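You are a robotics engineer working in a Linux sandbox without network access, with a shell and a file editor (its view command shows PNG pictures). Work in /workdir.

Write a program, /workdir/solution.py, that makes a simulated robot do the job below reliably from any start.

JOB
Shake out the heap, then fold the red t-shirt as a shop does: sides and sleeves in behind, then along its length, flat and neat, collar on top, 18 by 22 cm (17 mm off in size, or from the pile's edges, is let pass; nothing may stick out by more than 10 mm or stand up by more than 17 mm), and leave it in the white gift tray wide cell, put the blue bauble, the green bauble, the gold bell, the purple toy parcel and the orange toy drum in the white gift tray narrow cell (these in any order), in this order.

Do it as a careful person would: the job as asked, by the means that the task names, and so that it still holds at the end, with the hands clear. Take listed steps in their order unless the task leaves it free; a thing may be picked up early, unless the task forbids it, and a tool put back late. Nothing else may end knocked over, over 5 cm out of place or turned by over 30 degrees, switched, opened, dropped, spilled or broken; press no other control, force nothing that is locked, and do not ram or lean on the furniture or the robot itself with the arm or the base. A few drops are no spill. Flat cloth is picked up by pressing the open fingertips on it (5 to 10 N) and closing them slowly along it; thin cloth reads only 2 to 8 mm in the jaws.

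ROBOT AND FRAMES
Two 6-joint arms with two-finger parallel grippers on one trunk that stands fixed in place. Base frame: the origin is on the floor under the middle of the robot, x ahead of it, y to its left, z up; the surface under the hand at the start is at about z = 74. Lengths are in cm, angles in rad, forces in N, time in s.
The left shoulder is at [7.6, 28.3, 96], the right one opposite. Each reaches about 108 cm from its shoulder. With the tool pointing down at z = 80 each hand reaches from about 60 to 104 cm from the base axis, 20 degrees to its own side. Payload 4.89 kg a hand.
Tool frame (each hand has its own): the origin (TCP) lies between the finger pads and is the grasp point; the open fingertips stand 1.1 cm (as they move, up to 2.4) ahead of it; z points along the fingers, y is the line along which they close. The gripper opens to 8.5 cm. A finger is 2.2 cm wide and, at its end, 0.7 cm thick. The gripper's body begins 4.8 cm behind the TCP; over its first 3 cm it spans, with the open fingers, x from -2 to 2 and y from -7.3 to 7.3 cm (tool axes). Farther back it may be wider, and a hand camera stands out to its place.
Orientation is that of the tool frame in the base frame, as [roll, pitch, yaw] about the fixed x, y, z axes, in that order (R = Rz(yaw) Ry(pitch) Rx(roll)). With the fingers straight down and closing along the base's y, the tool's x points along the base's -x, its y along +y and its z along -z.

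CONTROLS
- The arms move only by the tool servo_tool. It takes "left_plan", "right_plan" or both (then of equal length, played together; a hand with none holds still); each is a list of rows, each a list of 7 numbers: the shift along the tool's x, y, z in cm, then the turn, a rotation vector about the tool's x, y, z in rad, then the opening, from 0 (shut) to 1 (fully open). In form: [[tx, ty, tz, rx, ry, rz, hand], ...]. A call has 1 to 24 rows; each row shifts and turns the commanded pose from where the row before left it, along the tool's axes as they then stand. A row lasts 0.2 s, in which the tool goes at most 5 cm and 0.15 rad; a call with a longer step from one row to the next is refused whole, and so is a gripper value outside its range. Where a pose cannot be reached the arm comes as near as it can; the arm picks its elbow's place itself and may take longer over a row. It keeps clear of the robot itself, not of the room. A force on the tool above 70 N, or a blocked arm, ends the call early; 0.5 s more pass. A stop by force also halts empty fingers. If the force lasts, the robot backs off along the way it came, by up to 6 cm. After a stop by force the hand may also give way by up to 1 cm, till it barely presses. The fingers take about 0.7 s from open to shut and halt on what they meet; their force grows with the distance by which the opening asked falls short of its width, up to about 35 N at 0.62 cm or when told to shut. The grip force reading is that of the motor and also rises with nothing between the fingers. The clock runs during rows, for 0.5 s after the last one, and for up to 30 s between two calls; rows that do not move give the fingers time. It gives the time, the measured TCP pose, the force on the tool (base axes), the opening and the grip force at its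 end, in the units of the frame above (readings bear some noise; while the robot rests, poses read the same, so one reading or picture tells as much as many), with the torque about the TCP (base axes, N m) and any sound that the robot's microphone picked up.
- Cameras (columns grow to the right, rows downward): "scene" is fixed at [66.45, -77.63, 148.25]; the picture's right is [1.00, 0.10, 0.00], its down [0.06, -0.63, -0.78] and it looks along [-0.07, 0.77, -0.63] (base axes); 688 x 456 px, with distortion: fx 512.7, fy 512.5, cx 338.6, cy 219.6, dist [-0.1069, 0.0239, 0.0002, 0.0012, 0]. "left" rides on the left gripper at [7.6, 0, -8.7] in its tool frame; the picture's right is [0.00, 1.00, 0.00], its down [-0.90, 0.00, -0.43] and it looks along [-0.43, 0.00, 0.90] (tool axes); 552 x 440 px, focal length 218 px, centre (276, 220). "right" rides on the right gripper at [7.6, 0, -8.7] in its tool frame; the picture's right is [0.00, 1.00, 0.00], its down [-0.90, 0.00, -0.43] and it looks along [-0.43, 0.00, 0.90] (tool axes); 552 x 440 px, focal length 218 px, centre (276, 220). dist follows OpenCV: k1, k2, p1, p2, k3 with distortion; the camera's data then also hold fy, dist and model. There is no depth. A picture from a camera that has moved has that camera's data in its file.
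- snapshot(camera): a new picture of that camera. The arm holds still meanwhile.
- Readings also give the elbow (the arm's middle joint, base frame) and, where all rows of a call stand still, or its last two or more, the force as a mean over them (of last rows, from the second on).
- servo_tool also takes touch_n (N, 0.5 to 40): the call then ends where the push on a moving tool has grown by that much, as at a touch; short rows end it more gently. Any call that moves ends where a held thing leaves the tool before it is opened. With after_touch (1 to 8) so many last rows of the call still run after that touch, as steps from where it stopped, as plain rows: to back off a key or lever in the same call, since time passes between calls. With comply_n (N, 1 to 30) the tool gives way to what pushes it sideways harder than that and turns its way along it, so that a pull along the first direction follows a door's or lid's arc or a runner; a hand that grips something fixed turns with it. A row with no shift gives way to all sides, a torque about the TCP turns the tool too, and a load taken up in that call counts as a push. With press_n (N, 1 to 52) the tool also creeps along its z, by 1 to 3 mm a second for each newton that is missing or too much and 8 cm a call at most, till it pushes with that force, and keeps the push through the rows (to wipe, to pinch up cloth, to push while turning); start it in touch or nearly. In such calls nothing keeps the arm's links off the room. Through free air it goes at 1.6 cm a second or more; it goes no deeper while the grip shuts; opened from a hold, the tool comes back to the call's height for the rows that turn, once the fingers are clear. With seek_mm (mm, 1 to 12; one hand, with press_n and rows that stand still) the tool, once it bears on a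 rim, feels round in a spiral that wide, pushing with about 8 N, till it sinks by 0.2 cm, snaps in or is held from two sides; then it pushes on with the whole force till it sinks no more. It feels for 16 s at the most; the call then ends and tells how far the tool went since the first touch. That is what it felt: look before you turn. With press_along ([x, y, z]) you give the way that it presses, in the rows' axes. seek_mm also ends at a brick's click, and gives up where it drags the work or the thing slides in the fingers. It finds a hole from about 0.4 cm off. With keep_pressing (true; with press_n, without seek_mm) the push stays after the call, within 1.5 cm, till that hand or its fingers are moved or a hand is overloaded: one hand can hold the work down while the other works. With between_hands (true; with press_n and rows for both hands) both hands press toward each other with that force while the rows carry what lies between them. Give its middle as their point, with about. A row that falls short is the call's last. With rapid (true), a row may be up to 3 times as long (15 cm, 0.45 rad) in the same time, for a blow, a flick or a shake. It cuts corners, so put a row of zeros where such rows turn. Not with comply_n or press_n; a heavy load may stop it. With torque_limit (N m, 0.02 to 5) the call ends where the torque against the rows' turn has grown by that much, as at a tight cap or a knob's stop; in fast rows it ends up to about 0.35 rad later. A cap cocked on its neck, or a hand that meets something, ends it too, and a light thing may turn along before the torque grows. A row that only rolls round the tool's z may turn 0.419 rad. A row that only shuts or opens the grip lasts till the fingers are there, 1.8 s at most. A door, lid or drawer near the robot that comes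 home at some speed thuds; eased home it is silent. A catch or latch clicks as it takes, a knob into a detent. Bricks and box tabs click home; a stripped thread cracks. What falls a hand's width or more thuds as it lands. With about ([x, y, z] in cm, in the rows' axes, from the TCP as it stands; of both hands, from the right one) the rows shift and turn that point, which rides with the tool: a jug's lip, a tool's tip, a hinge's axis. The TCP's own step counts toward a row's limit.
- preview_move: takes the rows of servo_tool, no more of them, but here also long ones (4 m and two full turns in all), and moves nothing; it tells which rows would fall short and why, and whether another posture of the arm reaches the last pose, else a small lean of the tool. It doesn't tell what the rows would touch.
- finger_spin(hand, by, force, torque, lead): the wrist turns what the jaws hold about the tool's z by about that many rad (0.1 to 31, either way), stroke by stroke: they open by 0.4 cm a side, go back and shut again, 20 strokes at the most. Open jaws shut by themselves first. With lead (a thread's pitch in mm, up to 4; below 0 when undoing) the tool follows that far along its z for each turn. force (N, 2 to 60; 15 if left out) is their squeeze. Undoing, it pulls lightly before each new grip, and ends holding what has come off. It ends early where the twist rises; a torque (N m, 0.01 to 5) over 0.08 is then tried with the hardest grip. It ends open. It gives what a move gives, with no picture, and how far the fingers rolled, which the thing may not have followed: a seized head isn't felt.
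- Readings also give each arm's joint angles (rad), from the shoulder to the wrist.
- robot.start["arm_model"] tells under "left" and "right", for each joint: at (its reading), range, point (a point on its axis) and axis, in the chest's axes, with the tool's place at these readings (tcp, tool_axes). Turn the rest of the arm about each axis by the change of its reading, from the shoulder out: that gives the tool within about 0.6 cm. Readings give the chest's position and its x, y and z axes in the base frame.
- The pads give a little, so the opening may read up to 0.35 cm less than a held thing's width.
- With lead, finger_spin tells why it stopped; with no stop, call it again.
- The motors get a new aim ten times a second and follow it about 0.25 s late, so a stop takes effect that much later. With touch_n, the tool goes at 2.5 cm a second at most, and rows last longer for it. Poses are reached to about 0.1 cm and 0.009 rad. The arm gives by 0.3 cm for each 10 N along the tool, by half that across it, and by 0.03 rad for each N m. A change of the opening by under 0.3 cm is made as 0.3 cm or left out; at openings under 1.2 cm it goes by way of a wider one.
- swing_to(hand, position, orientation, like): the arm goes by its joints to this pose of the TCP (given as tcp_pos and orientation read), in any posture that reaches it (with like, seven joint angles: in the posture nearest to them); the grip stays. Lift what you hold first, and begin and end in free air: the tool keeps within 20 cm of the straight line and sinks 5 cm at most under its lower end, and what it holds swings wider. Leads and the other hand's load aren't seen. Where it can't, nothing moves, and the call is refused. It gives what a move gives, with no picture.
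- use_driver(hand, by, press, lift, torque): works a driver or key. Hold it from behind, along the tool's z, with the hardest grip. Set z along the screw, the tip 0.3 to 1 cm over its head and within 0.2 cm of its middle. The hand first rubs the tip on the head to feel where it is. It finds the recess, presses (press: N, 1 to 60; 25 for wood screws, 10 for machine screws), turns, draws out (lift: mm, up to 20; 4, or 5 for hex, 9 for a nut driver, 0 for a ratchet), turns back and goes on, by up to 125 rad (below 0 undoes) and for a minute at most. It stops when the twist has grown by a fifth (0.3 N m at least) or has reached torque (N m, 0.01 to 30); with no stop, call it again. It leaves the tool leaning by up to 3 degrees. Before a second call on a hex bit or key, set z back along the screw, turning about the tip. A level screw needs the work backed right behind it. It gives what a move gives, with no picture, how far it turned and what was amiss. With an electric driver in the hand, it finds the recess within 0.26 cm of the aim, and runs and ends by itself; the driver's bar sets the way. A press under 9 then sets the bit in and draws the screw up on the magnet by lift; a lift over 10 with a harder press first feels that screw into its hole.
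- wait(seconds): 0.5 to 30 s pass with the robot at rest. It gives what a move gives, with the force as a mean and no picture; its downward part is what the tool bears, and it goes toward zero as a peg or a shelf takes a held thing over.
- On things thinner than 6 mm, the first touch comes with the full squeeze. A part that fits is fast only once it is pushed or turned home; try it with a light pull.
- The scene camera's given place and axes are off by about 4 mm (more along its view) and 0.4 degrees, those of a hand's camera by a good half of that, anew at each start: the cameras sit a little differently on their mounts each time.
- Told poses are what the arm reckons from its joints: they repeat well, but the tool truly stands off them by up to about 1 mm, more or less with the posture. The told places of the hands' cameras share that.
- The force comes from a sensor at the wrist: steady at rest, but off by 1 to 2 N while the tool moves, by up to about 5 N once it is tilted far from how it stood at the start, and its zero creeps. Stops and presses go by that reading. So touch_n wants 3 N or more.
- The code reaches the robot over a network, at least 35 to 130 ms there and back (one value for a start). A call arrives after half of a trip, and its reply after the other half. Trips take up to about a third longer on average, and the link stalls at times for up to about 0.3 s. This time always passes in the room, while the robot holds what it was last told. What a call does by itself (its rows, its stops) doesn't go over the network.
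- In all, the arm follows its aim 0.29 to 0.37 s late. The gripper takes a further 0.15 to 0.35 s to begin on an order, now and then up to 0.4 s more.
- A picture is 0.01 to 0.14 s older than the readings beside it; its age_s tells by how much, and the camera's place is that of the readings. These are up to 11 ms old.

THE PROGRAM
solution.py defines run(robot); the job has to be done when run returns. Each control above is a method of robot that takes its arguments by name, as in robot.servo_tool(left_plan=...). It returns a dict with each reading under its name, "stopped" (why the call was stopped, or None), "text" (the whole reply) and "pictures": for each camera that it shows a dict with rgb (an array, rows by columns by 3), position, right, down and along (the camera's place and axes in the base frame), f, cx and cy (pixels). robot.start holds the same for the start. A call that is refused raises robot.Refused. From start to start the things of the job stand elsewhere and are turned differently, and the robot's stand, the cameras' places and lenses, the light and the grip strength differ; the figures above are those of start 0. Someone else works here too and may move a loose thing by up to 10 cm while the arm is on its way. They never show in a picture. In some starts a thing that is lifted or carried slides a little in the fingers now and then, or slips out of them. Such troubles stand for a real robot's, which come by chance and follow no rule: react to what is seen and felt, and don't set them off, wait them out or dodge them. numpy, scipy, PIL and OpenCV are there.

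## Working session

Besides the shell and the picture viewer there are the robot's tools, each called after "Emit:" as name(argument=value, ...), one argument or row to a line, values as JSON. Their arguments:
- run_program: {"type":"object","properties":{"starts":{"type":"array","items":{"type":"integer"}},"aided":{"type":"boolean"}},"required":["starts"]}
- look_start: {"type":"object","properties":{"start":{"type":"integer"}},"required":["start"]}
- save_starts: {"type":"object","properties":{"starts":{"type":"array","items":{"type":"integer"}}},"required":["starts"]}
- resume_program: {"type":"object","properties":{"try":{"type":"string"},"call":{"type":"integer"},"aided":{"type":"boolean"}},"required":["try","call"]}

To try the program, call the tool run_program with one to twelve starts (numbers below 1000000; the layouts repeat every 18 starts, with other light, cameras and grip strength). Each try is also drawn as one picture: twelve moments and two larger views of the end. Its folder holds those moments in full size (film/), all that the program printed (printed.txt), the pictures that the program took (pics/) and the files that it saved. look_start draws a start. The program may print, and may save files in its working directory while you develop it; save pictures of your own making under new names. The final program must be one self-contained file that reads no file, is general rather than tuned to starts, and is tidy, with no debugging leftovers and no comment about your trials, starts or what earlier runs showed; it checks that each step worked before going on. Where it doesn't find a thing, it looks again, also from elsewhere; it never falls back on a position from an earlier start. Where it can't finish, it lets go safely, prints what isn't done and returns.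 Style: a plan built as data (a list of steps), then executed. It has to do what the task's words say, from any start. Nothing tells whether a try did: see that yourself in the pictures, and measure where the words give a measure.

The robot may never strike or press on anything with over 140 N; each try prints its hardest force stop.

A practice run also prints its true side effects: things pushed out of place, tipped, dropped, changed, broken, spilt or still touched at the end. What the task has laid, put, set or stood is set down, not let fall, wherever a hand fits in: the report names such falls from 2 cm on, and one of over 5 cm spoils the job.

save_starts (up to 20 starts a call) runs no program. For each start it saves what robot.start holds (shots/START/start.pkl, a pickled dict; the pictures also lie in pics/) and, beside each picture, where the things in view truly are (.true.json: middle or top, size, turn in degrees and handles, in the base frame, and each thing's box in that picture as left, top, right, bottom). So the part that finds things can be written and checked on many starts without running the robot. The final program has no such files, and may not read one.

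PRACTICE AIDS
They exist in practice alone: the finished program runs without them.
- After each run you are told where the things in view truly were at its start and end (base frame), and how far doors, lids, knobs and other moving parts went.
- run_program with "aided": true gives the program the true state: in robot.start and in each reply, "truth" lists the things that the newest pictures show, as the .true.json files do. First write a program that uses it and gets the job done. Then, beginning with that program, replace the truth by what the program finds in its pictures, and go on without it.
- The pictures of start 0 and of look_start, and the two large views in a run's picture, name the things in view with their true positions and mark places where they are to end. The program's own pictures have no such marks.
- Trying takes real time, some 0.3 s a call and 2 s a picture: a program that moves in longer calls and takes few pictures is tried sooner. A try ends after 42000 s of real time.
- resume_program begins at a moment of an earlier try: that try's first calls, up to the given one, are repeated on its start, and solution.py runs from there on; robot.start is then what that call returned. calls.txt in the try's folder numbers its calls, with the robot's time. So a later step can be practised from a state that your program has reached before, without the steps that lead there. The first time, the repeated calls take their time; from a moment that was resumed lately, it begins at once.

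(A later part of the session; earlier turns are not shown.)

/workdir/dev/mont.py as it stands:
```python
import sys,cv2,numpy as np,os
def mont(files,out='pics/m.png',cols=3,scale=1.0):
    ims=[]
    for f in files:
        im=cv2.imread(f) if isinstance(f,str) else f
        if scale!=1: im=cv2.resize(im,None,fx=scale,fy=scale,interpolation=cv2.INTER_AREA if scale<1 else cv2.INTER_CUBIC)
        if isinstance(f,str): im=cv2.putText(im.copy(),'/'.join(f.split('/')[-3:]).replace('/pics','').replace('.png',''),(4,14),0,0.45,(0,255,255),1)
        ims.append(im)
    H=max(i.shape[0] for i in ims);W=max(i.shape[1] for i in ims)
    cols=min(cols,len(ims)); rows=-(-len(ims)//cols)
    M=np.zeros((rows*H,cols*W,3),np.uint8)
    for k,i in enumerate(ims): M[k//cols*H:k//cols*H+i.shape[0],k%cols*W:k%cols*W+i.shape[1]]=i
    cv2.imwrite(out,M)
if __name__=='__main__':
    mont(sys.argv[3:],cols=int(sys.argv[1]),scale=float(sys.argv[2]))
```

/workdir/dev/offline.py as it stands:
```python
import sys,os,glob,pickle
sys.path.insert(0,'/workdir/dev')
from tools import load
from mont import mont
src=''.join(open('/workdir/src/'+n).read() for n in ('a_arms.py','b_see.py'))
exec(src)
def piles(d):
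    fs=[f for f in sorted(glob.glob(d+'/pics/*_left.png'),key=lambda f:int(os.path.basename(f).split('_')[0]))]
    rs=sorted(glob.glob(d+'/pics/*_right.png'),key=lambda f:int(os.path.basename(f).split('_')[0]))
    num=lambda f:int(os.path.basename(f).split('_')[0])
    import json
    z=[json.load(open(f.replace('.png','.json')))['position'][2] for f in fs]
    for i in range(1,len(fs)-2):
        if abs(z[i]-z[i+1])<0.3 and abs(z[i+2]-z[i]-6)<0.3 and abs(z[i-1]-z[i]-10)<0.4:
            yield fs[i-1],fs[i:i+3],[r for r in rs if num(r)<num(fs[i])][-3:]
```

Emit:
run_program(
  starts=[1032,1033,1034,1035,1036,1037,1038,1039,1040,1041,1042,1043],
  aided=false,
)

```text
start 1032: the program ran to its end; ended at 805 s after 430 calls; force stops 0; side effects: none; picture: runs/053_start1032/film.png
truly, at the start (base frame, cm): white gift tray wide cell top [56.0, 18.6, 74.4], turned -90.0 degrees; red t-shirt middle [50.0, -24.2, 77.6], its own corners (two of the hem, then the upper outer ends) [[43.8, -24.6, 74.1], [49.0, -24.1, 74.1], [53.7, -33.8, 74.1], [45.5, -17.3, 74.1]], the middle of its top edge [56.6, -25.7, 75.0], 18% lying open; blue bauble middle [36.1, 12.8, 76.5], turned -81.0 degrees; white gift tray narrow cell top [56.0, 3.6, 74.4], turned -90.0 degrees; green bauble middle [37.1, 6.8, 76.5], turned -81.0 degrees; gold bell middle [35.1, 18.7, 75.9], turned -81.0 degrees; purple toy parcel middle [34.1, 24.6, 75.8], turned -75.0 degrees; orange toy drum middle [33.1, 30.5, 75.7], turned -81.0 degrees; shirt carton middle [86.8, -32.0, 76.5], turned -87.0 degrees; white gift tray middle [56.0, 15.5, 76.0], turned -90.0 degrees; checked tea towel middle [89.7, 7.1, 76.9], its own corners [[81.0, 17.6, 76.1], [88.7, 16.5, 74.1],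 [95.7, -3.4, 74.2], [83.9, 12.1, 80.3]], 16% lying open; trimmings card middle [35.1, 18.7, 74.4], turned -81.0 degrees
truly, at the end (base frame, cm): white gift tray wide cell top [56.0, 18.6, 74.4], turned -90.0 degrees; red t-shirt middle [58.9, 18.8, 76.1], its own corners (two of the hem, then the upper outer ends) [[48.1, 18.1, 75.0], [50.0, 23.9, 75.0], [55.6, 12.2, 75.5], [55.4, 20.2, 78.1]], the middle of its top edge [47.8, 18.7, 75.1], 24% lying open; blue bauble middle [60.9, 3.6, 76.4], turned -80.0 degrees; white gift tray narrow cell top [56.0, 3.6, 74.4], turned -90.0 degrees; green bauble middle [51.0, 3.4, 76.4], turned -80.0 degrees; gold bell middle [55.9, 3.9, 75.9], turned -80.0 degrees; purple toy parcel middle [66.0, 3.3, 75.8], turned -90.0 degrees; orange toy drum middle [45.9, 3.5, 75.7], turned -81.0 degrees; white gift tray middle [56.0, 15.5, 76.0], turned -90.0 degrees; checked tea towel middle [89.7, 7.1, 76.9], its own corners [[81.0, 17.6, 76.1], [88.7, 16.5, 74.1], [95.7, -3.4, 74.2], [83.9, 12.1, 80.3]], 16% lying open; trimmings card middle [35.2, 18.7, 74.4], turned -80.0 degrees
   2 s  Done: find the mat.
  56 s  Done: shake out the heap.
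  89 s  Done: spread the shirt.
 114 s  Done: fold the left side in.
 138 s  Could not fold the right side in: the fold is not straight.
 312 s  Done: shake out the heap.
 372 s  Could not spread the shirt: the right hand lost what it held.
 427 s  Done: shake out the heap.
 526 s  Done: spread the shirt.
 551 s  Done: fold the left side in.
 576 s  Done: fold the right side in.
The pile is 17.5 to 18.3 cm wide, 21.3 cm long and 4.5 cm high; it sticks out by 0.7 cm, stands up by 1.3 cm, and its hem ends 0.0 cm short of the edge.
 632 s  Done: fold it into the wide cell.
 647 s  Done: find the trinkets.
 674 s  Done: pack the purple toy parcel.
 708 s  Done: pack the orange toy drum.
 741 s  Done: pack the gold bell.
 773 s  Done: pack the blue bauble.
 797 s  Done: pack the green bauble.
 802 s  Done: see all five in the narrow cell.
All steps are done.

start 1033: the program ran to its end; ended at 1912 s after 883 calls; force stops 0; side effects: none; picture: runs/053_start1033/film.png
truly, at the start (base frame, cm): white gift tray wide cell top [51.0, 23.6, 74.4], turned -90.0 degrees; red t-shirt middle [44.0, -20.9, 77.6], its own corners (two of the hem, then the upper outer ends) [[50.2, -20.4, 74.1], [44.9, -20.9, 74.1], [40.3, -11.2, 74.1], [48.4, -27.7, 74.1]], the middle of its top edge [37.4, -19.4, 75.0], 18% lying open; blue bauble middle [31.0, 9.7, 76.5], turned -93.0 degrees; white gift tray narrow cell top [51.0, 8.6, 74.4], turned -90.0 degrees; green bauble middle [30.7, 3.7, 76.5], turned -93.0 degrees; gold bell middle [31.4, 15.7, 75.9], turned -93.0 degrees; purple toy parcel middle [31.7, 21.7, 75.8], turned -87.0 degrees; orange toy drum middle [32.0, 27.7, 75.7], turned -93.0 degrees; white gift tray middle [51.0, 20.5, 76.0], turned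 -90.0 degrees; shirt carton middle [80.4, -27.6, 76.5], turned -81.0 degrees; checked tea towel middle [84.7, 12.1, 76.9], its own corners [[76.0, 22.6, 76.1], [83.7, 21.5, 74.1], [90.7, 1.6, 74.2], [78.9, 17.1, 80.3]], 16% lying open; trimmings card middle [31.4, 15.7, 74.4], turned -93.0 degrees
truly, at the end (base frame, cm): white gift tray wide cell top [51.0, 23.6, 74.4], turned -90.0 degrees; red t-shirt middle [48.5, 23.3, 75.8], its own corners (two of the hem, then the upper outer ends) [[61.2, 25.3, 75.4], [60.2, 17.0, 76.2], [51.1, 28.7, 75.8], [49.0, 16.2, 75.4]], the middle of its top edge [58.8, 23.7, 76.6], 24% lying open; blue bauble middle [56.3, 8.1, 76.4], turned -93.0 degrees; white gift tray narrow cell top [51.0, 8.6, 74.4], turned -90.0 degrees; green bauble middle [46.4, 8.2, 76.4], turned -93.0 degrees; gold bell middle [51.3, 8.8, 75.9], turned -93.0 degrees; purple toy parcel middle [61.4, 8.1, 75.8], turned -90.0 degrees; orange toy drum middle [41.1, 8.5, 75.7], turned -93.0 degrees; white gift tray middle [51.0, 20.5, 76.0], turned -90.0 degrees; trimmings card middle [31.5, 15.7, 74.4], turned -93.0 degrees; checked tea towel middle [84.7, 12.1, 76.9], its own corners [[76.0, 22.6, 76.1], [83.7, 21.5, 74.1], [90.7, 1.6, 74.2], [78.9, 17.1, 80.3]], 16% lying open
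   2 s  Done: find the mat.
  65 s  Done: shake out the heap.
 163 s  Done: spread the shirt.
 190 s  Done: fold the left side in.
 217 s  Done: fold the right side in.
The pile is 18.2 to 18.8 cm wide, 22.4 cm long and 3.5 cm high; it sticks out by 1.0 cm, stands up by 1.1 cm, and its hem ends 0.0 cm short of the edge.
 272 s  Could not fold it into the wide cell: the pile is over the limit for sticking out.
 471 s  Done: shake out the heap.
 504 s  Done: spread the shirt.
 530 s  Done: fold the left side in.
 557 s  Done: fold the right side in.
The pile is 18.7 to 19.9 cm wide, 22.4 cm long and 3.7 cm high; it sticks out by 0.7 cm, stands up by 1.0 cm, and its hem ends 0.0 cm short of the edge.
 611 s  Could not fold it into the wide cell: the pile is over the limit for its size.
 654 s  Could not shake out the heap: no red shirt in view.
 834 s  Done: shake out the heap.
 868 s  Done: spread the shirt.
 896 s  Done: fold the left side in.
 924 s  Done: fold the right side in.
The pile is 17.6 to 18.4 cm wide, 21.2 cm long and 5.3 cm high; it sticks out by 0.7 cm, stands up by 2.0 cm, and its hem ends 0.0 cm short of the edge.
 979 s  Could not fold it into the wide cell: the pile is over the limit for standing up.
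1230 s  Done: shake out the heap.
1298 s  Done: spread the shirt.
1324 s  Done: fold the left side in.
1355 s  Done: fold the right side in.
The cloth hides the tray; going by the look just before.
The pile is 15.6 to 16.5 cm wide, 21.1 cm long and 5.6 cm high; it sticks out by 0.6 cm, stands up by 2.0 cm, and its hem ends 0.0 cm short of the edge.
1410 s  Could not fold it into the wide cell: the pile is over the limit for its size.
1539 s  Done: shake out the heap.
1642 s  Done: spread the shirt.
1670 s  Done: fold the left side in.
1697 s  Done: fold the right side in.
The pile is 17.3 to 18.1 cm wide, 22.4 cm long and 3.4 cm high; it sticks out by 0.8 cm, stands up by 0.6 cm, and its hem ends 0.0 cm short of the edge.
1751 s  Done: fold it into the wide cell.
1764 s  Done: find the trinkets.
1790 s  Done: pack the purple toy parcel.
1824 s  Done: pack the orange toy drum.
1850 s  Done: pack the gold bell.
1877 s  Done: pack the blue bauble.
1904 s  Done: pack the green bauble.
1909 s  Done: see all five in the narrow cell.
All steps are done.

start 1034: the program ran to its end; ended at 358 s after 247 calls; force stops 0; side effects: none; picture: runs/053_start1034/film.png
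truly, at the start (base frame, cm): white gift tray wide cell top [56.0, 23.6, 74.4], turned -90.0 degrees; red t-shirt middle [50.0, -19.2, 77.6], its own corners (two of the hem, then the upper outer ends) [[43.8, -19.6, 74.1], [49.0, -19.1, 74.1], [53.7, -28.8, 74.1], [45.5, -12.3, 74.1]], the middle of its top edge [56.6, -20.7, 75.0], 18% lying open; blue bauble middle [36.0, 20.1, 76.5], turned -85.0 degrees; white gift tray narrow cell top [56.0, 8.6, 74.4], turned -90.0 degrees; green bauble middle [36.5, 14.1, 76.5], turned -85.0 degrees; gold bell middle [35.5, 26.1, 75.9], turned -85.0 degrees; purple toy parcel middle [34.9, 32.0, 75.8], turned -79.0 degrees; orange toy drum middle [34.4, 38.0, 75.7], turned -85.0 degrees; trimmings card middle [35.5, 26.1, 74.4], turned -85.0 degrees; white gift tray middle [56.0, 20.5, 76.0], turned -90.0 degrees
truly, at the end (base frame, cm): white gift tray wide cell top [56.0, 23.6, 74.4], turned -90.0 degrees; red t-shirt middle [53.8, 24.0, 76.0], its own corners (two of the hem, then the upper outer ends) [[64.9, 25.7, 75.5], [64.2, 23.9, 75.4], [54.4, 30.1, 76.4], [57.6, 23.7, 75.8]], the middle of its top edge [64.1, 22.6, 76.8], 24% lying open; blue bauble middle [61.3, 8.4, 76.4], turned -85.0 degrees; white gift tray narrow cell top [56.0, 8.6, 74.4], turned -90.0 degrees; green bauble middle [51.4, 8.3, 76.4], turned -85.0 degrees; gold bell middle [56.2, 8.9, 75.9], turned -85.0 degrees; purple toy parcel middle [66.4, 8.5, 75.8], turned -90.0 degrees; orange toy drum middle [45.7, 8.5, 75.7], turned -85.0 degrees; white gift tray middle [56.0, 20.5, 76.0], turned -90.0 degrees; checked tea towel middle [89.7, 12.1, 76.9], its own corners [[81.0, 22.6, 76.1], [88.7, 21.5, 74.1], [95.7, 1.6, 74.2], [83.9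, 17.1, 80.3]], 16% lying open; trimmings card middle [35.6, 26.1, 74.4], turned -85.0 degrees
   2 s  Done: find the mat.
  58 s  Done: shake out the heap.
  91 s  Done: spread the shirt.
 112 s  Done: fold the left side in.
 138 s  Done: fold the right side in.
The pile is 16.8 to 17.3 cm wide, 21.2 cm long and 4.3 cm high; it sticks out by 0.4 cm, stands up by 1.4 cm, and its hem ends 0.0 cm short of the edge.
 190 s  Done: fold it into the wide cell.
 204 s  Done: find the trinkets.
 229 s  Done: pack the purple toy parcel.
 262 s  Done: pack the orange toy drum.
 293 s  Done: pack the gold bell.
 326 s  Done: pack the blue bauble.
 352 s  Done: pack the green bauble.
 356 s  Done: see all five in the narrow cell.
All steps are done.

start 1035: the program ran to its end; ended at 1070 s after 527 calls; force stops 0; side effects: none; picture: runs/053_start1035/film.png
truly, at the start (base frame, cm): white gift tray wide cell top [56.0, 23.6, 74.4], turned -90.0 degrees; red t-shirt middle [49.0, -20.9, 77.6], its own corners (two of the hem, then the upper outer ends) [[55.2, -20.4, 74.1], [49.9, -20.9, 74.1], [45.3, -11.2, 74.1], [53.4, -27.7, 74.1]], the middle of its top edge [42.4, -19.4, 75.0], 18% lying open; blue bauble middle [37.2, 13.5, 76.5], turned -88.0 degrees; white gift tray narrow cell top [56.0, 8.6, 74.4], turned -90.0 degrees; green bauble middle [37.4, 7.5, 76.5], turned -88.0 degrees; gold bell middle [37.0, 19.5, 75.9], turned -88.0 degrees; purple toy parcel middle [36.8, 25.5, 75.8], turned -82.0 degrees; orange toy drum middle [36.5, 31.5, 75.7], turned -88.0 degrees; trimmings card middle [37.0, 19.5, 74.4], turned -88.0 degrees; white gift tray middle [56.0, 20.5, 76.0], turned -90.0 degrees
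truly, at the end (base frame, cm): white gift tray wide cell top [56.0, 23.6, 74.4], turned -90.0 degrees; red t-shirt middle [53.6, 23.5, 76.0], its own corners (two of the hem, then the upper outer ends) [[64.5, 31.7, 76.0], [63.5, 20.4, 74.7], [57.2, 27.0, 77.3], [57.8, 18.8, 74.9]], the middle of its top edge [63.7, 21.4, 74.6], 25% lying open; blue bauble middle [60.7, 8.2, 76.4], turned -88.0 degrees; white gift tray narrow cell top [56.0, 8.6, 74.4], turned -90.0 degrees; green bauble middle [51.0, 8.2, 76.4], turned -88.0 degrees; gold bell middle [55.8, 8.8, 75.9], turned -88.0 degrees; purple toy parcel middle [65.9, 8.2, 75.8], turned -90.0 degrees; orange toy drum middle [45.8, 8.4, 75.7], turned -88.0 degrees; white gift tray middle [56.0, 20.5, 76.0], turned -90.0 degrees; trimmings card middle [36.9, 19.5, 74.4], turned -88.0 degrees; checked tea towel middle [89.7, 12.1, 76.9], its own corners [[81.0, 22.6, 76.1], [88.7, 21.5, 74.1], [95.7, 1.6, 74.2], [83.9, 17.1, 80.3]], 16% lying open
   2 s  Done: find the mat.
  22 s  Could not shake out the heap: the right hand lost what it held.
 146 s  Done: shake out the heap.
 215 s  Done: spread the shirt.
 241 s  Could not fold the left side in: the fold is not straight.
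 347 s  Done: shake out the heap.
 451 s  Done: spread the shirt.
 478 s  Done: fold the left side in.
 505 s  Done: fold the right side in.
The pile is 16.4 to 17.7 cm wide, 21.4 cm long and 4.7 cm high; it sticks out by 1.3 cm, stands up by 1.7 cm, and its hem ends 0.0 cm short of the edge.
 558 s  Could not fold it into the wide cell: the pile is over the limit for sticking out.
 694 s  Done: shake out the heap.
 792 s  Done: spread the shirt.
 813 s  Done: fold the left side in.
 839 s  Done: fold the right side in.
The pile is 17.4 to 18.3 cm wide, 21.3 cm long and 4.1 cm high; it sticks out by 0.5 cm, stands up by 0.8 cm, and its hem ends 0.0 cm short of the edge.
 898 s  Done: fold it into the wide cell.
 910 s  Done: find the trinkets.
 937 s  Done: pack the purple toy parcel.
 972 s  Done: pack the orange toy drum.
1007 s  Done: pack the gold bell.
1034 s  Done: pack the blue bauble.
1061 s  Done: pack the green bauble.
1066 s  Done: see all five in the narrow cell.
All steps are done.

start 1036: the program ran to its end; ended at 1148 s after 582 calls; force stops 0; side effects: none; picture: runs/053_start1036/film.png
truly, at the start (base frame, cm): white gift tray wide cell top [56.0, 28.6, 74.4], turned -90.0 degrees; red t-shirt middle [50.0, -14.2, 77.6], its own corners (two of the hem, then the upper outer ends) [[43.8, -14.6, 74.1], [49.0, -14.1, 74.1], [53.7, -23.8, 74.1], [45.5, -7.3, 74.1]], the middle of its top edge [56.6, -15.7, 75.0], 18% lying open; blue bauble middle [35.8, 16.5, 76.5], turned -93.0 degrees; white gift tray narrow cell top [56.0, 13.6, 74.4], turned -90.0 degrees; green bauble middle [35.5, 10.5, 76.5], turned -93.0 degrees; gold bell middle [36.1, 22.5, 75.9], turned -93.0 degrees; purple toy parcel middle [36.4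, 28.4, 75.8], turned -87.0 degrees; orange toy drum middle [36.7, 34.4, 75.7], turned -93.0 degrees; white gift tray middle [56.0, 25.5, 76.0], turned -90.0 degrees; checked tea towel middle [89.7, 17.1, 76.9], its own corners [[81.0, 27.6, 76.1], [88.7, 26.5, 74.1], [95.7, 6.6, 74.2], [83.9, 22.1, 80.3]], 16% lying open; trimmings card middle [36.1, 22.5, 74.4], turned -93.0 degrees; shirt carton middle [87.6, -30.4, 76.5], turned -84.0 degrees
truly, at the end (base frame, cm): white gift tray wide cell top [56.0, 28.6, 74.4], turned -90.0 degrees; red t-shirt middle [53.0, 29.1, 76.2], its own corners (two of the hem, then the upper outer ends) [[60.0, 33.2, 74.7], [62.0, 26.7, 75.5], [56.2, 32.0, 78.1], [57.9, 24.9, 76.9]], the middle of its top edge [65.0, 28.0, 74.6], 25% lying open; blue bauble middle [61.0, 13.5, 76.4], turned -92.0 degrees; white gift tray narrow cell top [56.0, 13.6, 74.4], turned -90.0 degrees; green bauble middle [51.2, 13.3, 76.4], turned -92.0 degrees; gold bell middle [56.1, 13.8, 75.9], turned -93.0 degrees; purple toy parcel middle [66.2, 13.2, 75.8], turned -90.0 degrees; orange toy drum middle [46.1, 13.4, 75.7], turned -94.0 degrees; white gift tray middle [56.0, 25.5, 76.0], turned -90.0 degrees; trimmings card middle [36.2, 22.4, 74.4], turned -93.0 degrees; checked tea towel middle [89.7, 17.1, 76.9], its own corners [[81.0, 27.6, 76.1], [88.7, 26.5, 74.1], [95.7, 6.6, 74.2], [83.9, 22.1, 80.3]], 16% lying open
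   3 s  Done: find the mat.
  61 s  Done: shake out the heap.
  96 s  Done: spread the shirt.
 123 s  Done: fold the left side in.
 147 s  Done: fold the right side in.
The pile is 19.0 to 20.3 cm wide, 22.5 cm long and 3.8 cm high; it sticks out by 0.8 cm, stands up by 1.2 cm, and its hem ends 0.0 cm short of the edge.
 203 s  Could not fold it into the wide cell: the pile is over the limit for its size.
 383 s  Done: shake out the heap.
 418 s  Could not spread the shirt: no pair of corners lies free.
 474 s  Done: shake out the heap.
 566 s  Done: spread the shirt.
 591 s  Done: fold the left side in.
 613 s  Done: fold the right side in.
The pile is 16.7 to 17.1 cm wide, 21.8 cm long and 4.2 cm high; it sticks out by 0.5 cm, stands up by 1.5 cm, and its hem ends 0.0 cm short of the edge.
 666 s  Could not fold it into the wide cell: the pile is too near the limit for standing up.
 803 s  Done: shake out the heap.
 892 s  Done: spread the shirt.
 918 s  Done: fold the left side in.
 943 s  Done: fold the right side in.
The pile is 18.0 to 18.6 cm wide, 21.7 cm long and 4.9 cm high; it sticks out by 0.4 cm, stands up by 1.6 cm, and its hem ends 0.4 cm short of the edge.
 996 s  Done: fold it into the wide cell.
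1009 s  Done: find the trinkets.
1036 s  Done: pack the purple toy parcel.
1066 s  Done: pack the orange toy drum.
1090 s  Done: pack the gold bell.
1116 s  Done: pack the blue bauble.
1141 s  Done: pack the green bauble.
1146 s  Done: see all five in the narrow cell.
All steps are done.

start 1037: the program ran to its end; ended at 450 s after 259 calls; force stops 0; side effects: none; picture: runs/053_start1037/film.png
truly, at the start (base frame, cm): white gift tray wide cell top [51.0, 8.6, 74.4], turned -90.0 degrees; red t-shirt middle [44.0, -35.8, 77.6], its own corners (two of the hem, then the upper outer ends) [[50.2, -35.4, 74.1], [44.9, -35.9, 74.1], [40.3, -26.2, 74.1], [48.5, -42.7, 74.1]], the middle of its top edge [37.4, -34.3, 75.0], 18% lying open; blue bauble middle [31.2, -3.8, 76.5], turned -94.0 degrees; white gift tray narrow cell top [51.0, -6.4, 74.4], turned -90.0 degrees; green bauble middle [30.8, -9.8, 76.5], turned -94.0 degrees; gold bell middle [31.6, 2.2, 75.9], turned -94.0 degrees; purple toy parcel middle [32.0, 8.2, 75.8], turned -88.0 degrees; orange toy drum middle [32.3, 14.2, 75.7], turned -94.0 degrees; white gift tray middle [51.0, 5.5, 76.0], turned -90.0 degrees; shirt carton middle [81.3, -44.5, 76.5], turned -100.0 degrees; trimmings card middle [31.6, 2.2, 74.4], turned -94.0 degrees; checked tea towel middle [84.7, -2.9, 76.9], its own corners [[76.0, 7.6, 76.1], [83.7, 6.6, 74.1], [90.7, -13.4, 74.2], [78.9, 2.2, 80.3]], 16% lying open
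truly, at the end (base frame, cm): white gift tray wide cell top [51.0, 8.7, 74.4], turned -90.0 degrees; red t-shirt middle [53.1, 9.0, 75.8], its own corners (two of the hem, then the upper outer ends) [[41.5, 1.0, 76.3], [41.9, 10.9, 75.8], [50.2, 7.6, 74.9], [50.2, 13.5, 76.7]], the middle of its top edge [42.8, 10.2, 76.3], 27% lying open; blue bauble middle [56.4, -6.8, 76.4], turned -93.0 degrees; white gift tray narrow cell top [51.0, -6.4, 74.4], turned -90.0 degrees; green bauble middle [46.4, -6.6, 76.4], turned -93.0 degrees; gold bell middle [51.2, -6.4, 75.9], turned -95.0 degrees; purple toy parcel middle [61.5, -6.8, 75.8], turned -90.0 degrees; orange toy drum middle [41.2, -6.7, 75.7], turned -95.0 degrees; white gift tray middle [51.0, 5.5, 76.0], turned -90.0 degrees; trimmings card middle [32.0, 2.2, 74.4], turned -92.0 degrees; checked tea towel middle [84.7, -2.9, 76.9], its own corners [[76.0, 7.6, 76.1], [83.7, 6.6, 74.1], [90.7, -13.4, 74.2], [78.9, 2.2, 80.3]], 16% lying open
   2 s  Done: find the mat.
 116 s  Done: shake out the heap.
 187 s  Done: spread the shirt.
 215 s  Done: fold the left side in.
 241 s  Done: fold the right side in.
The pile is 17.8 to 18.4 cm wide, 21.8 cm long and 3.7 cm high; it sticks out by 0.7 cm, stands up by 1.0 cm, and its hem ends 0.1 cm short of the edge.
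 293 s  Done: fold it into the wide cell.
 308 s  Done: find the trinkets.
 334 s  Done: pack the purple toy parcel.
 368 s  Done: pack the orange toy drum.
 392 s  Done: pack the gold bell.
 417 s  Done: pack the blue bauble.
 442 s  Done: pack the green bauble.
 447 s  Done: see all five in the narrow cell.
All steps are done.

start 1038: the program ran to its end; ended at 398 s after 253 calls; force stops 0; side effects: none; picture: runs/053_start1038/film.png
truly, at the start (base frame, cm): white gift tray wide cell top [66.0, 23.6, 74.4], turned -90.0 degrees; red t-shirt middle [59.0, -20.9, 77.6], its own corners (two of the hem, then the upper outer ends) [[65.2, -20.4, 74.1], [59.9, -20.9, 74.1], [55.3, -11.2, 74.1], [63.4, -27.7, 74.1]], the middle of its top edge [52.4, -19.4, 75.0], 18% lying open; blue bauble middle [46.2, 11.7, 76.5], turned -92.0 degrees; white gift tray narrow cell top [66.0, 8.6, 74.4], turned -90.0 degrees; green bauble middle [46.0, 5.7, 76.5], turned -92.0 degrees; gold bell middle [46.5, 17.7, 75.9], turned -92.0 degrees; purple toy parcel middle [46.8, 23.7, 75.8], turned -86.0 degrees; orange toy drum middle [47.0, 29.7, 75.7], turned -92.0 degrees; white gift tray middle [66.0, 20.5, 76.0], turned -90.0 degrees; trimmings card middle [46.5, 17.7, 74.4], turned -92.0 degrees
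truly, at the end (base frame, cm): white gift tray wide cell top [66.0, 23.6, 74.4], turned -90.0 degrees; red t-shirt middle [64.0, 24.0, 75.7], its own corners (two of the hem, then the upper outer ends) [[76.4, 27.9, 75.4], [75.8, 14.6, 76.0], [65.5, 29.8, 75.9], [67.0, 21.6, 76.3]], the middle of its top edge [74.6, 23.9, 76.5], 26% lying open; blue bauble middle [71.0, 8.2, 76.4], turned -92.0 degrees; white gift tray narrow cell top [66.0, 8.6, 74.4], turned -90.0 degrees; green bauble middle [61.1, 8.3, 76.4], turned -93.0 degrees; gold bell middle [66.0, 8.8, 75.9], turned -93.0 degrees; purple toy parcel middle [76.2, 8.5, 75.8], turned -90.0 degrees; orange toy drum middle [55.8, 8.5, 75.7], turned -93.0 degrees; white gift tray middle [66.0, 20.5, 76.0], turned -90.0 degrees; trimmings card middle [46.6, 17.7, 74.4], turned -92.0 degrees; checked tea towel middle [99.7, 12.1, 76.9], its own corners [[91.0, 22.5, 76.1], [98.7, 21.5, 74.1], [105.7, 1.5, 74.2], [93.9, 17.1, 80.3]], 16% lying open
   4 s  Done: find the mat.
  61 s  Done: shake out the heap.
 159 s  Done: spread the shirt.
 184 s  Done: fold the left side in.
 204 s  Done: fold the right side in.
The pile is 17.6 to 18.4 cm wide, 21.6 cm long and 3.4 cm high; it sticks out by 0.4 cm, stands up by 0.8 cm, and its hem ends 0.0 cm short of the edge.
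 253 s  Done: fold it into the wide cell.
 266 s  Done: find the trinkets.
 293 s  Done: pack the purple toy parcel.
 322 s  Done: pack the orange toy drum.
 345 s  Done: pack the gold bell.
 369 s  Done: pack the blue bauble.
 392 s  Done: pack the green bauble.
 396 s  Done: see all five in the narrow cell.
All steps are done.

start 1039: the program ran to its end; ended at 1932 s after 936 calls; force stops 0; side effects: none; picture: runs/053_start1039/film.png
truly, at the start (base frame, cm): white gift tray wide cell top [66.0, 8.6, 74.4], turned -90.0 degrees; red t-shirt middle [59.0, -35.9, 77.6], its own corners (two of the hem, then the upper outer ends) [[65.2, -35.4, 74.1], [59.9, -35.9, 74.1], [55.3, -26.2, 74.1], [63.4, -42.7, 74.1]], the middle of its top edge [52.4, -34.4, 75.0], 18% lying open; blue bauble middle [47.4, 3.2, 76.5], turned -91.0 degrees; white gift tray narrow cell top [66.0, -6.4, 74.4], turned -90.0 degrees; green bauble middle [47.3, -2.8, 76.5], turned -91.0 degrees; gold bell middle [47.5, 9.2, 75.9], turned -91.0 degrees; purple toy parcel middle [47.6, 15.2, 75.8], turned -85.0 degrees; orange toy drum middle [47.6, 21.2, 75.7], turned -91.0 degrees; trimmings card middle [47.5, 9.2, 74.4], turned -91.0 degrees; white gift tray middle [66.0, 5.5, 76.0], turned -90.0 degrees; shirt carton middle [95.0, -44.1, 76.5], turned -75.0 degrees
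truly, at the end (base frame, cm): white gift tray wide cell top [66.0, 8.6, 74.4], turned -90.0 degrees; red t-shirt middle [63.4, 8.4, 76.0], its own corners (two of the hem, then the upper outer ends) [[75.3, 14.0, 75.0], [73.6, 4.2, 75.8], [65.9, 13.9, 77.6], [65.5, 3.8, 75.7]], the middle of its top edge [74.0, 8.2, 75.5], 25% lying open; blue bauble middle [70.9, -6.5, 76.4], turned -90.0 degrees; white gift tray narrow cell top [66.0, -6.4, 74.4], turned -90.0 degrees; green bauble middle [61.1, -6.7, 76.4], turned -90.0 degrees; gold bell middle [66.0, -6.1, 75.9], turned -91.0 degrees; purple toy parcel middle [76.1, -6.6, 75.8], turned -90.0 degrees; orange toy drum middle [56.1, -6.4, 75.7], turned -90.0 degrees; white gift tray middle [66.0, 5.5, 76.0], turned -90.0 degrees; trimmings card middle [47.6, 9.2, 74.4], turned -90.0 degrees; checked tea towel middle [99.7, -2.9, 76.9], its own corners [[91.0, 7.5, 76.1], [98.7, 6.5, 74.1], [105.7, -13.5, 74.2], [93.9, 2.1, 80.3]], 16% lying open
   4 s  Done: find the mat.
  72 s  Done: shake out the heap.
 234 s  Done: spread the shirt.
 255 s  Done: fold the left side in.
 276 s  Done: fold the right side in.
The pile is 18.2 to 18.9 cm wide, 22.0 cm long and 3.9 cm high; it sticks out by 1.6 cm, stands up by 0.9 cm, and its hem ends 1.2 cm short of the edge.
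 327 s  Could not fold it into the wide cell: the pile is over the limit for sticking out.
 556 s  Could not shake out the heap: its sleeves do not come free.
 679 s  Done: shake out the heap.
 748 s  Done: spread the shirt.
 777 s  Could not fold the left side in: the left hand lost what it held.
 898 s  Done: shake out the heap.
 964 s  Done: spread the shirt.
 989 s  Done: fold the left side in.
1014 s  Done: fold the right side in.
The pile is 16.8 to 17.4 cm wide, 21.5 cm long and 5.0 cm high; it sticks out by 1.0 cm, stands up by 1.8 cm, and its hem ends 1.8 cm short of the edge.
1069 s  Could not fold it into the wide cell: the pile is over the limit for standing up.
1200 s  Done: shake out the heap.
1261 s  Done: spread the shirt.
1288 s  Done: fold the left side in.
1310 s  Done: fold the right side in.
The pile is 16.2 to 16.6 cm wide, 21.3 cm long and 5.0 cm high; it sticks out by 0.9 cm, stands up by 2.1 cm, and its hem ends 0.0 cm short of the edge.
1364 s  Could not fold it into the wide cell: the pile is over the limit for standing up.
1557 s  Done: shake out the heap.
1651 s  Done: spread the shirt.
1676 s  Done: fold the left side in.
1700 s  Done: fold the right side in.
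The pile is 17.8 to 18.4 cm wide, 21.4 cm long and 4.2 cm high; it sticks out by 0.5 cm, stands up by 1.1 cm, and its hem ends 0.3 cm short of the edge.
1755 s  Done: fold it into the wide cell.
1771 s  Done: find the trinkets.
1798 s  Done: pack the purple toy parcel.
1834 s  Done: pack the orange toy drum.
1865 s  Done: pack the gold bell.
1899 s  Done: pack the blue bauble.
1925 s  Done: pack the green bauble.
1930 s  Done: see all five in the narrow cell.
All steps are done.

start 1040: the program ran to its end; ended at 422 s after 272 calls; force stops 0; side effects: none; picture: runs/053_start1040/film.png
truly, at the start (base frame, cm): white gift tray wide cell top [61.0, 18.6, 74.4], turned -90.0 degrees; red t-shirt middle [55.0, -24.2, 77.6], its own corners (two of the hem, then the upper outer ends) [[48.8, -24.6, 74.1], [54.0, -24.1, 74.1], [58.7, -33.8, 74.1], [50.5, -17.3, 74.1]], the middle of its top edge [61.6, -25.7, 75.0], 18% lying open; blue bauble middle [40.3, 13.4, 76.5], turned -95.0 degrees; white gift tray narrow cell top [61.0, 3.6, 74.4], turned -90.0 degrees; green bauble middle [39.8, 7.5, 76.5], turned -95.0 degrees; gold bell middle [40.8, 19.4, 75.9], turned -95.0 degrees; purple toy parcel middle [41.3, 25.4, 75.8], turned -89.0 degrees; orange toy drum middle [41.9, 31.4, 75.7], turned -95.0 degrees; white gift tray middle [61.0, 15.5, 76.0], turned -90.0 degrees; trimmings card middle [40.8, 19.4, 74.4], turned -95.0 degrees; checked tea towel middle [94.7, 7.1, 76.9], its own corners [[86.0, 17.5, 76.1], [93.7, 16.5, 74.1], [100.7, -3.5, 74.2], [88.9, 12.1, 80.3]], 16% lying open
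truly, at the end (base frame, cm): white gift tray wide cell top [61.0, 18.6, 74.4], turned -90.0 degrees; red t-shirt middle [58.7, 18.6, 76.0], its own corners (two of the hem, then the upper outer ends) [[70.3, 20.4, 75.1], [70.0, 13.5, 75.5], [59.9, 24.5, 76.4], [63.6, 14.1, 76.2]], the middle of its top edge [68.8, 18.3, 75.8], 25% lying open; blue bauble middle [66.4, 3.5, 76.4], turned -95.0 degrees; white gift tray narrow cell top [61.0, 3.6, 74.4], turned -90.0 degrees; green bauble middle [56.3, 3.4, 76.4], turned -95.0 degrees; gold bell middle [61.2, 3.7, 75.9], turned -95.0 degrees; purple toy parcel middle [71.4, 3.4, 75.8], turned -90.0 degrees; orange toy drum middle [51.2, 3.4, 75.7], turned -96.0 degrees; white gift tray middle [61.0, 15.5, 76.0], turned -90.0 degrees; checked tea towel middle [94.7, 7.1, 76.9], its own corners [[86.0, 17.5, 76.1], [93.7, 16.5, 74.1], [100.7, -3.5, 74.2], [88.9, 12.1, 80.3]], 16% lying open; trimmings card middle [41.1, 19.4, 74.4], turned -94.0 degrees
   4 s  Done: find the mat.
  56 s  Done: shake out the heap.
 149 s  Done: spread the shirt.
 175 s  Done: fold the left side in.
 200 s  Done: fold the right side in.
The pile is 17.3 to 18.2 cm wide, 22.0 cm long and 3.8 cm high; it sticks out by 0.6 cm, stands up by 0.9 cm, and its hem ends 0.0 cm short of the edge.
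 253 s  Done: fold it into the wide cell.
 267 s  Done: find the trinkets.
 293 s  Done: pack the purple toy parcel.
 326 s  Done: pack the orange toy drum.
 357 s  Done: pack the gold bell.
 390 s  Done: pack the blue bauble.
 415 s  Done: pack the green bauble.
 420 s  Done: see all five in the narrow cell.
All steps are done.

start 1041: the program ran to its end; ended at 434 s after 261 calls; force stops 0; side effects: none; picture: runs/053_start1041/film.png
truly, at the start (base frame, cm): white gift tray wide cell top [51.0, 8.6, 74.4], turned -90.0 degrees; red t-shirt middle [44.0, -35.9, 77.6], its own corners (two of the hem, then the upper outer ends) [[50.2, -35.4, 74.1], [44.9, -35.9, 74.1], [40.3, -26.2, 74.1], [48.4, -42.7, 74.1]], the middle of its top edge [37.4, -34.4, 75.0], 18% lying open; blue bauble middle [30.2, -2.5, 76.5], turned -95.0 degrees; white gift tray narrow cell top [51.0, -6.4, 74.4], turned -90.0 degrees; green bauble middle [29.6, -8.4, 76.5], turned -95.0 degrees; gold bell middle [30.7, 3.5, 75.9], turned -95.0 degrees; purple toy parcel middle [31.3, 9.5, 75.8], turned -89.0 degrees; orange toy drum middle [31.8, 15.5, 75.7], turned -95.0 degrees; white gift tray middle [51.0, 5.5, 76.0], turned -90.0 degrees; trimmings card middle [30.7, 3.5, 74.4], turned -95.0 degrees; checked tea towel middle [84.7, -2.9, 76.9], its own corners [[76.0, 7.6, 76.1], [83.7, 6.5, 74.1], [90.7, -13.4, 74.2], [78.9, 2.1, 80.3]], 16% lying open; shirt carton middle [78.5, -49.3, 76.5], turned -91.0 degrees
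truly, at the end (base frame, cm): white gift tray wide cell top [51.0, 8.6, 74.4], turned -90.0 degrees; red t-shirt middle [49.0, 8.9, 75.9], its own corners (two of the hem, then the upper outer ends) [[60.6, 10.9, 75.7], [58.1, 3.6, 76.5], [52.1, 14.4, 75.8], [53.0, 8.5, 74.9]], the middle of its top edge [59.3, 8.9, 76.0], 25% lying open; blue bauble middle [56.1, -6.7, 76.4], turned -96.0 degrees; white gift tray narrow cell top [51.0, -6.4, 74.4], turned -90.0 degrees; green bauble middle [46.3, -6.7, 76.4], turned -95.0 degrees; gold bell middle [51.2, -6.1, 75.9], turned -96.0 degrees; purple toy parcel middle [61.2, -6.7, 75.8], turned -90.0 degrees; orange toy drum middle [41.2, -6.5, 75.7], turned -96.0 degrees; white gift tray middle [51.0, 5.5, 76.0], turned -90.0 degrees; trimmings card middle [30.9, 3.5, 74.4], turned -95.0 degrees; checked tea towel middle [84.7, -2.9, 76.9], its own corners [[76.0, 7.6, 76.1], [83.7, 6.5, 74.1], [90.7, -13.4, 74.2], [78.9, 2.1, 80.3]], 16% lying open
   2 s  Done: find the mat.
  61 s  Done: shake out the heap.
 156 s  Done: spread the shirt.
 186 s  Done: fold the left side in.
 213 s  Done: fold the right side in.
The pile is 17.3 to 17.9 cm wide, 21.1 cm long and 4.0 cm high; it sticks out by 0.6 cm, stands up by 1.2 cm, and its hem ends 0.0 cm short of the edge.
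 267 s  Done: fold it into the wide cell.
 281 s  Done: find the trinkets.
 309 s  Done: pack the purple toy parcel.
 342 s  Done: pack the orange toy drum.
 376 s  Done: pack the gold bell.
 402 s  Done: pack the blue bauble.
 427 s  Done: pack the green bauble.
 432 s  Done: see all five in the narrow cell.
All steps are done.

start 1042: the program ran to its end; ended at 882 s after 464 calls; force stops 0; side effects: none; picture: runs/053_start1042/film.png
truly, at the start (base frame, cm): white gift tray wide cell top [56.0, 13.6, 74.4], turned -90.0 degrees; red t-shirt middle [49.0, -30.9, 77.6], its own corners (two of the hem, then the upper outer ends) [[55.2, -30.4, 74.1], [49.9, -30.9, 74.1], [45.3, -21.2, 74.1], [53.4, -37.7, 74.1]], the middle of its top edge [42.4, -29.4, 75.0], 18% lying open; blue bauble middle [37.3, 11.5, 76.5], turned -90.0 degrees; white gift tray narrow cell top [56.0, -1.4, 74.4], turned -90.0 degrees; green bauble middle [37.2, 5.5, 76.5], turned -90.0 degrees; gold bell middle [37.3, 17.5, 75.9], turned -90.0 degrees; purple toy parcel middle [37.4, 23.5, 75.8], turned -84.0 degrees; orange toy drum middle [37.4, 29.5, 75.7], turned -90.0 degrees; white gift tray middle [56.0, 10.5, 76.0], turned -90.0 degrees; trimmings card middle [37.3, 17.5, 74.4], turned -90.0 degrees; checked tea towel middle [89.7, 2.1, 76.9], its own corners [[81.0, 12.6, 76.1], [88.7, 11.5, 74.1], [95.7, -8.4, 74.2], [83.9, 7.1, 80.3]], 16% lying open
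truly, at the end (base frame, cm): white gift tray wide cell top [56.0, 13.6, 74.4], turned -90.0 degrees; red t-shirt middle [53.7, 13.2, 75.8], its own corners (two of the hem, then the upper outer ends) [[65.9, 15.6, 75.7], [65.5, 9.8, 75.6], [56.9, 17.4, 77.3], [55.2, 7.1, 75.5]], the middle of its top edge [63.9, 14.3, 76.1], 25% lying open; blue bauble middle [61.3, -1.8, 76.4], turned -91.0 degrees; white gift tray narrow cell top [56.0, -1.4, 74.4], turned -90.0 degrees; green bauble middle [51.3, -1.8, 76.4], turned -90.0 degrees; gold bell middle [56.2, -1.2, 75.9], turned -91.0 degrees; purple toy parcel middle [66.5, -1.6, 75.8], turned -90.0 degrees; orange toy drum middle [46.3, -1.5, 75.7], turned -99.0 degrees; white gift tray middle [56.0, 10.5, 76.0], turned -90.0 degrees; checked tea towel middle [89.7, 2.1, 76.9], its own corners [[81.0, 12.6, 76.1], [88.7, 11.5, 74.1], [95.7, -8.4, 74.2], [83.9, 7.1, 80.3]], 16% lying open; trimmings card middle [37.7, 17.6, 74.4], turned -89.0 degrees
   2 s  Done: find the mat.
  67 s  Done: shake out the heap.
 232 s  Done: spread the shirt.
 258 s  Done: fold the left side in.
 283 s  Done: fold the right side in.
The cloth hides the tray; going by the look just before.
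The pile is 17.1 to 17.8 cm wide, 21.4 cm long and 4.8 cm high; it sticks out by 0.7 cm, stands up by 1.8 cm, and its hem ends 0.3 cm short of the edge.
 335 s  Could not fold it into the wide cell: the pile is over the limit for standing up.
 461 s  Done: shake out the heap.
 600 s  Done: spread the shirt.
 626 s  Done: fold the left side in.
 653 s  Done: fold the right side in.
The pile is 17.3 to 18.0 cm wide, 22.4 cm long and 3.5 cm high; it sticks out by 0.4 cm, stands up by 1.1 cm, and its hem ends 0.0 cm short of the edge.
 707 s  Done: fold it into the wide cell.
 721 s  Done: find the trinkets.
 748 s  Done: pack the purple toy parcel.
 782 s  Done: pack the orange toy drum.
 814 s  Done: pack the gold bell.
 848 s  Done: pack the blue bauble.
 875 s  Done: pack the green bauble.
 880 s  Done: see all five in the narrow cell.
All steps are done.

start 1043: the program ran to its end; ended at 386 s after 237 calls; force stops 0; side effects: none; picture: runs/053_start1043/film.png
truly, at the start (base frame, cm): white gift tray wide cell top [66.0, 13.6, 74.4], turned -90.0 degrees; red t-shirt middle [60.0, -29.2, 77.6], its own corners (two of the hem, then the upper outer ends) [[53.8, -29.6, 74.1], [59.0, -29.2, 74.1], [63.7, -38.8, 74.1], [55.5, -22.4, 74.1]], the middle of its top edge [66.6, -30.7, 75.0], 18% lying open; blue bauble middle [45.8, 1.7, 76.5], turned -94.0 degrees; white gift tray narrow cell top [66.0, -1.4, 74.4], turned -90.0 degrees; green bauble middle [45.5, -4.3, 76.5], turned -94.0 degrees; gold bell middle [46.2, 7.7, 75.9], turned -94.0 degrees; purple toy parcel middle [46.6, 13.6, 75.8], turned -88.0 degrees; orange toy drum middle [47.0, 19.6, 75.7], turned -94.0 degrees; white gift tray middle [66.0, 10.5, 76.0],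 turned -90.0 degrees
truly, at the end (base frame, cm): white gift tray wide cell top [66.0, 13.6, 74.4], turned -90.0 degrees; red t-shirt middle [64.0, 14.0, 75.9], its own corners (two of the hem, then the upper outer ends) [[76.4, 16.0, 75.1], [75.0, 13.7, 76.2], [66.0, 19.5, 76.2], [68.2, 10.1, 76.4]], the middle of its top edge [74.1, 13.0, 77.5], 25% lying open; blue bauble middle [71.0, -1.8, 76.4], turned -94.0 degrees; white gift tray narrow cell top [66.0, -1.4, 74.4], turned -90.0 degrees; green bauble middle [61.0, -1.6, 76.4], turned -94.0 degrees; gold bell middle [66.1, -0.9, 75.9], turned -94.0 degrees; purple toy parcel middle [76.1, -1.7, 75.8], turned -90.0 degrees; orange toy drum middle [55.9, -1.4, 75.7], turned -94.0 degrees; white gift tray middle [66.0, 10.5, 76.0], turned -90.0 degrees; trimmings card middle [46.4, 7.7, 74.4], turned -93.0 degrees; checked tea towel middle [99.7, 2.1, 76.9], its own corners [[91.0, 12.5, 76.1], [98.7, 11.5, 74.1], [105.7, -8.5, 74.2], [93.9, 7.1, 80.3]], 16% lying open
   4 s  Done: find the mat.
  63 s  Done: shake out the heap.
 128 s  Done: spread the shirt.
 153 s  Done: fold the left side in.
 174 s  Done: fold the right side in.
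The pile is 16.8 to 17.7 cm wide, 21.7 cm long and 3.8 cm high; it sticks out by 0.7 cm, stands up by 1.1 cm, and its hem ends 0.0 cm short of the edge.
 230 s  Done: fold it into the wide cell.
 242 s  Done: find the trinkets.
 269 s  Done: pack the purple toy parcel.
 301 s  Done: pack the orange toy drum.
 325 s  Done: pack the gold bell.
 352 s  Done: pack the blue bauble.
 379 s  Done: pack the green bauble.
 383 s  Done: see all five in the narrow cell.
All steps are done.
```

```bash
cd /workdir; cmp solution.py runs/053_start1032/solution.py && echo same; cp solution.py dev/solution_053.py; python3 dev/p46.py '053_*' >/dev/null 2>&1; python3 - <<'E'
import glob,cv2,sys
sys.path.insert(0,'dev')
from mont import mont
mont([cv2.imread(sorted(glob.glob('/tmp/p/053_?_%d.png'%s))[-1]) for s in range(1032,1044)],'pics/m.png',6,1.0)
ims=[]
for s in range(1032,1044):
    f=sorted(glob.glob('runs/053_start%d/pics/*_right.png'%s))[-1]
    im=cv2.imread(f)[:330].copy(); cv2.putText(im,str(s),(5,22),0,0.8,(0,255,255),2); ims.append(im)
mont(ims,'pics/m2.png',3,0.85)
E
grep -n "#" solution.py | grep -i "start\|run \|trial\|debug"; grep -c "lost what" runs/053_*/printed.txt
```

```text
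same
runs/053_start1032/printed.txt:1
runs/053_start1033/printed.txt:0
runs/053_start1034/printed.txt:0
runs/053_start1035/printed.txt:1
runs/053_start1036/printed.txt:0
runs/053_start1037/printed.txt:0
runs/053_start1038/printed.txt:0
runs/053_start1039/printed.txt:1
runs/053_start1040/printed.txt:0
runs/053_start1041/printed.txt:0
runs/053_start1042/printed.txt:0
runs/053_start1043/printed.txt:0
```

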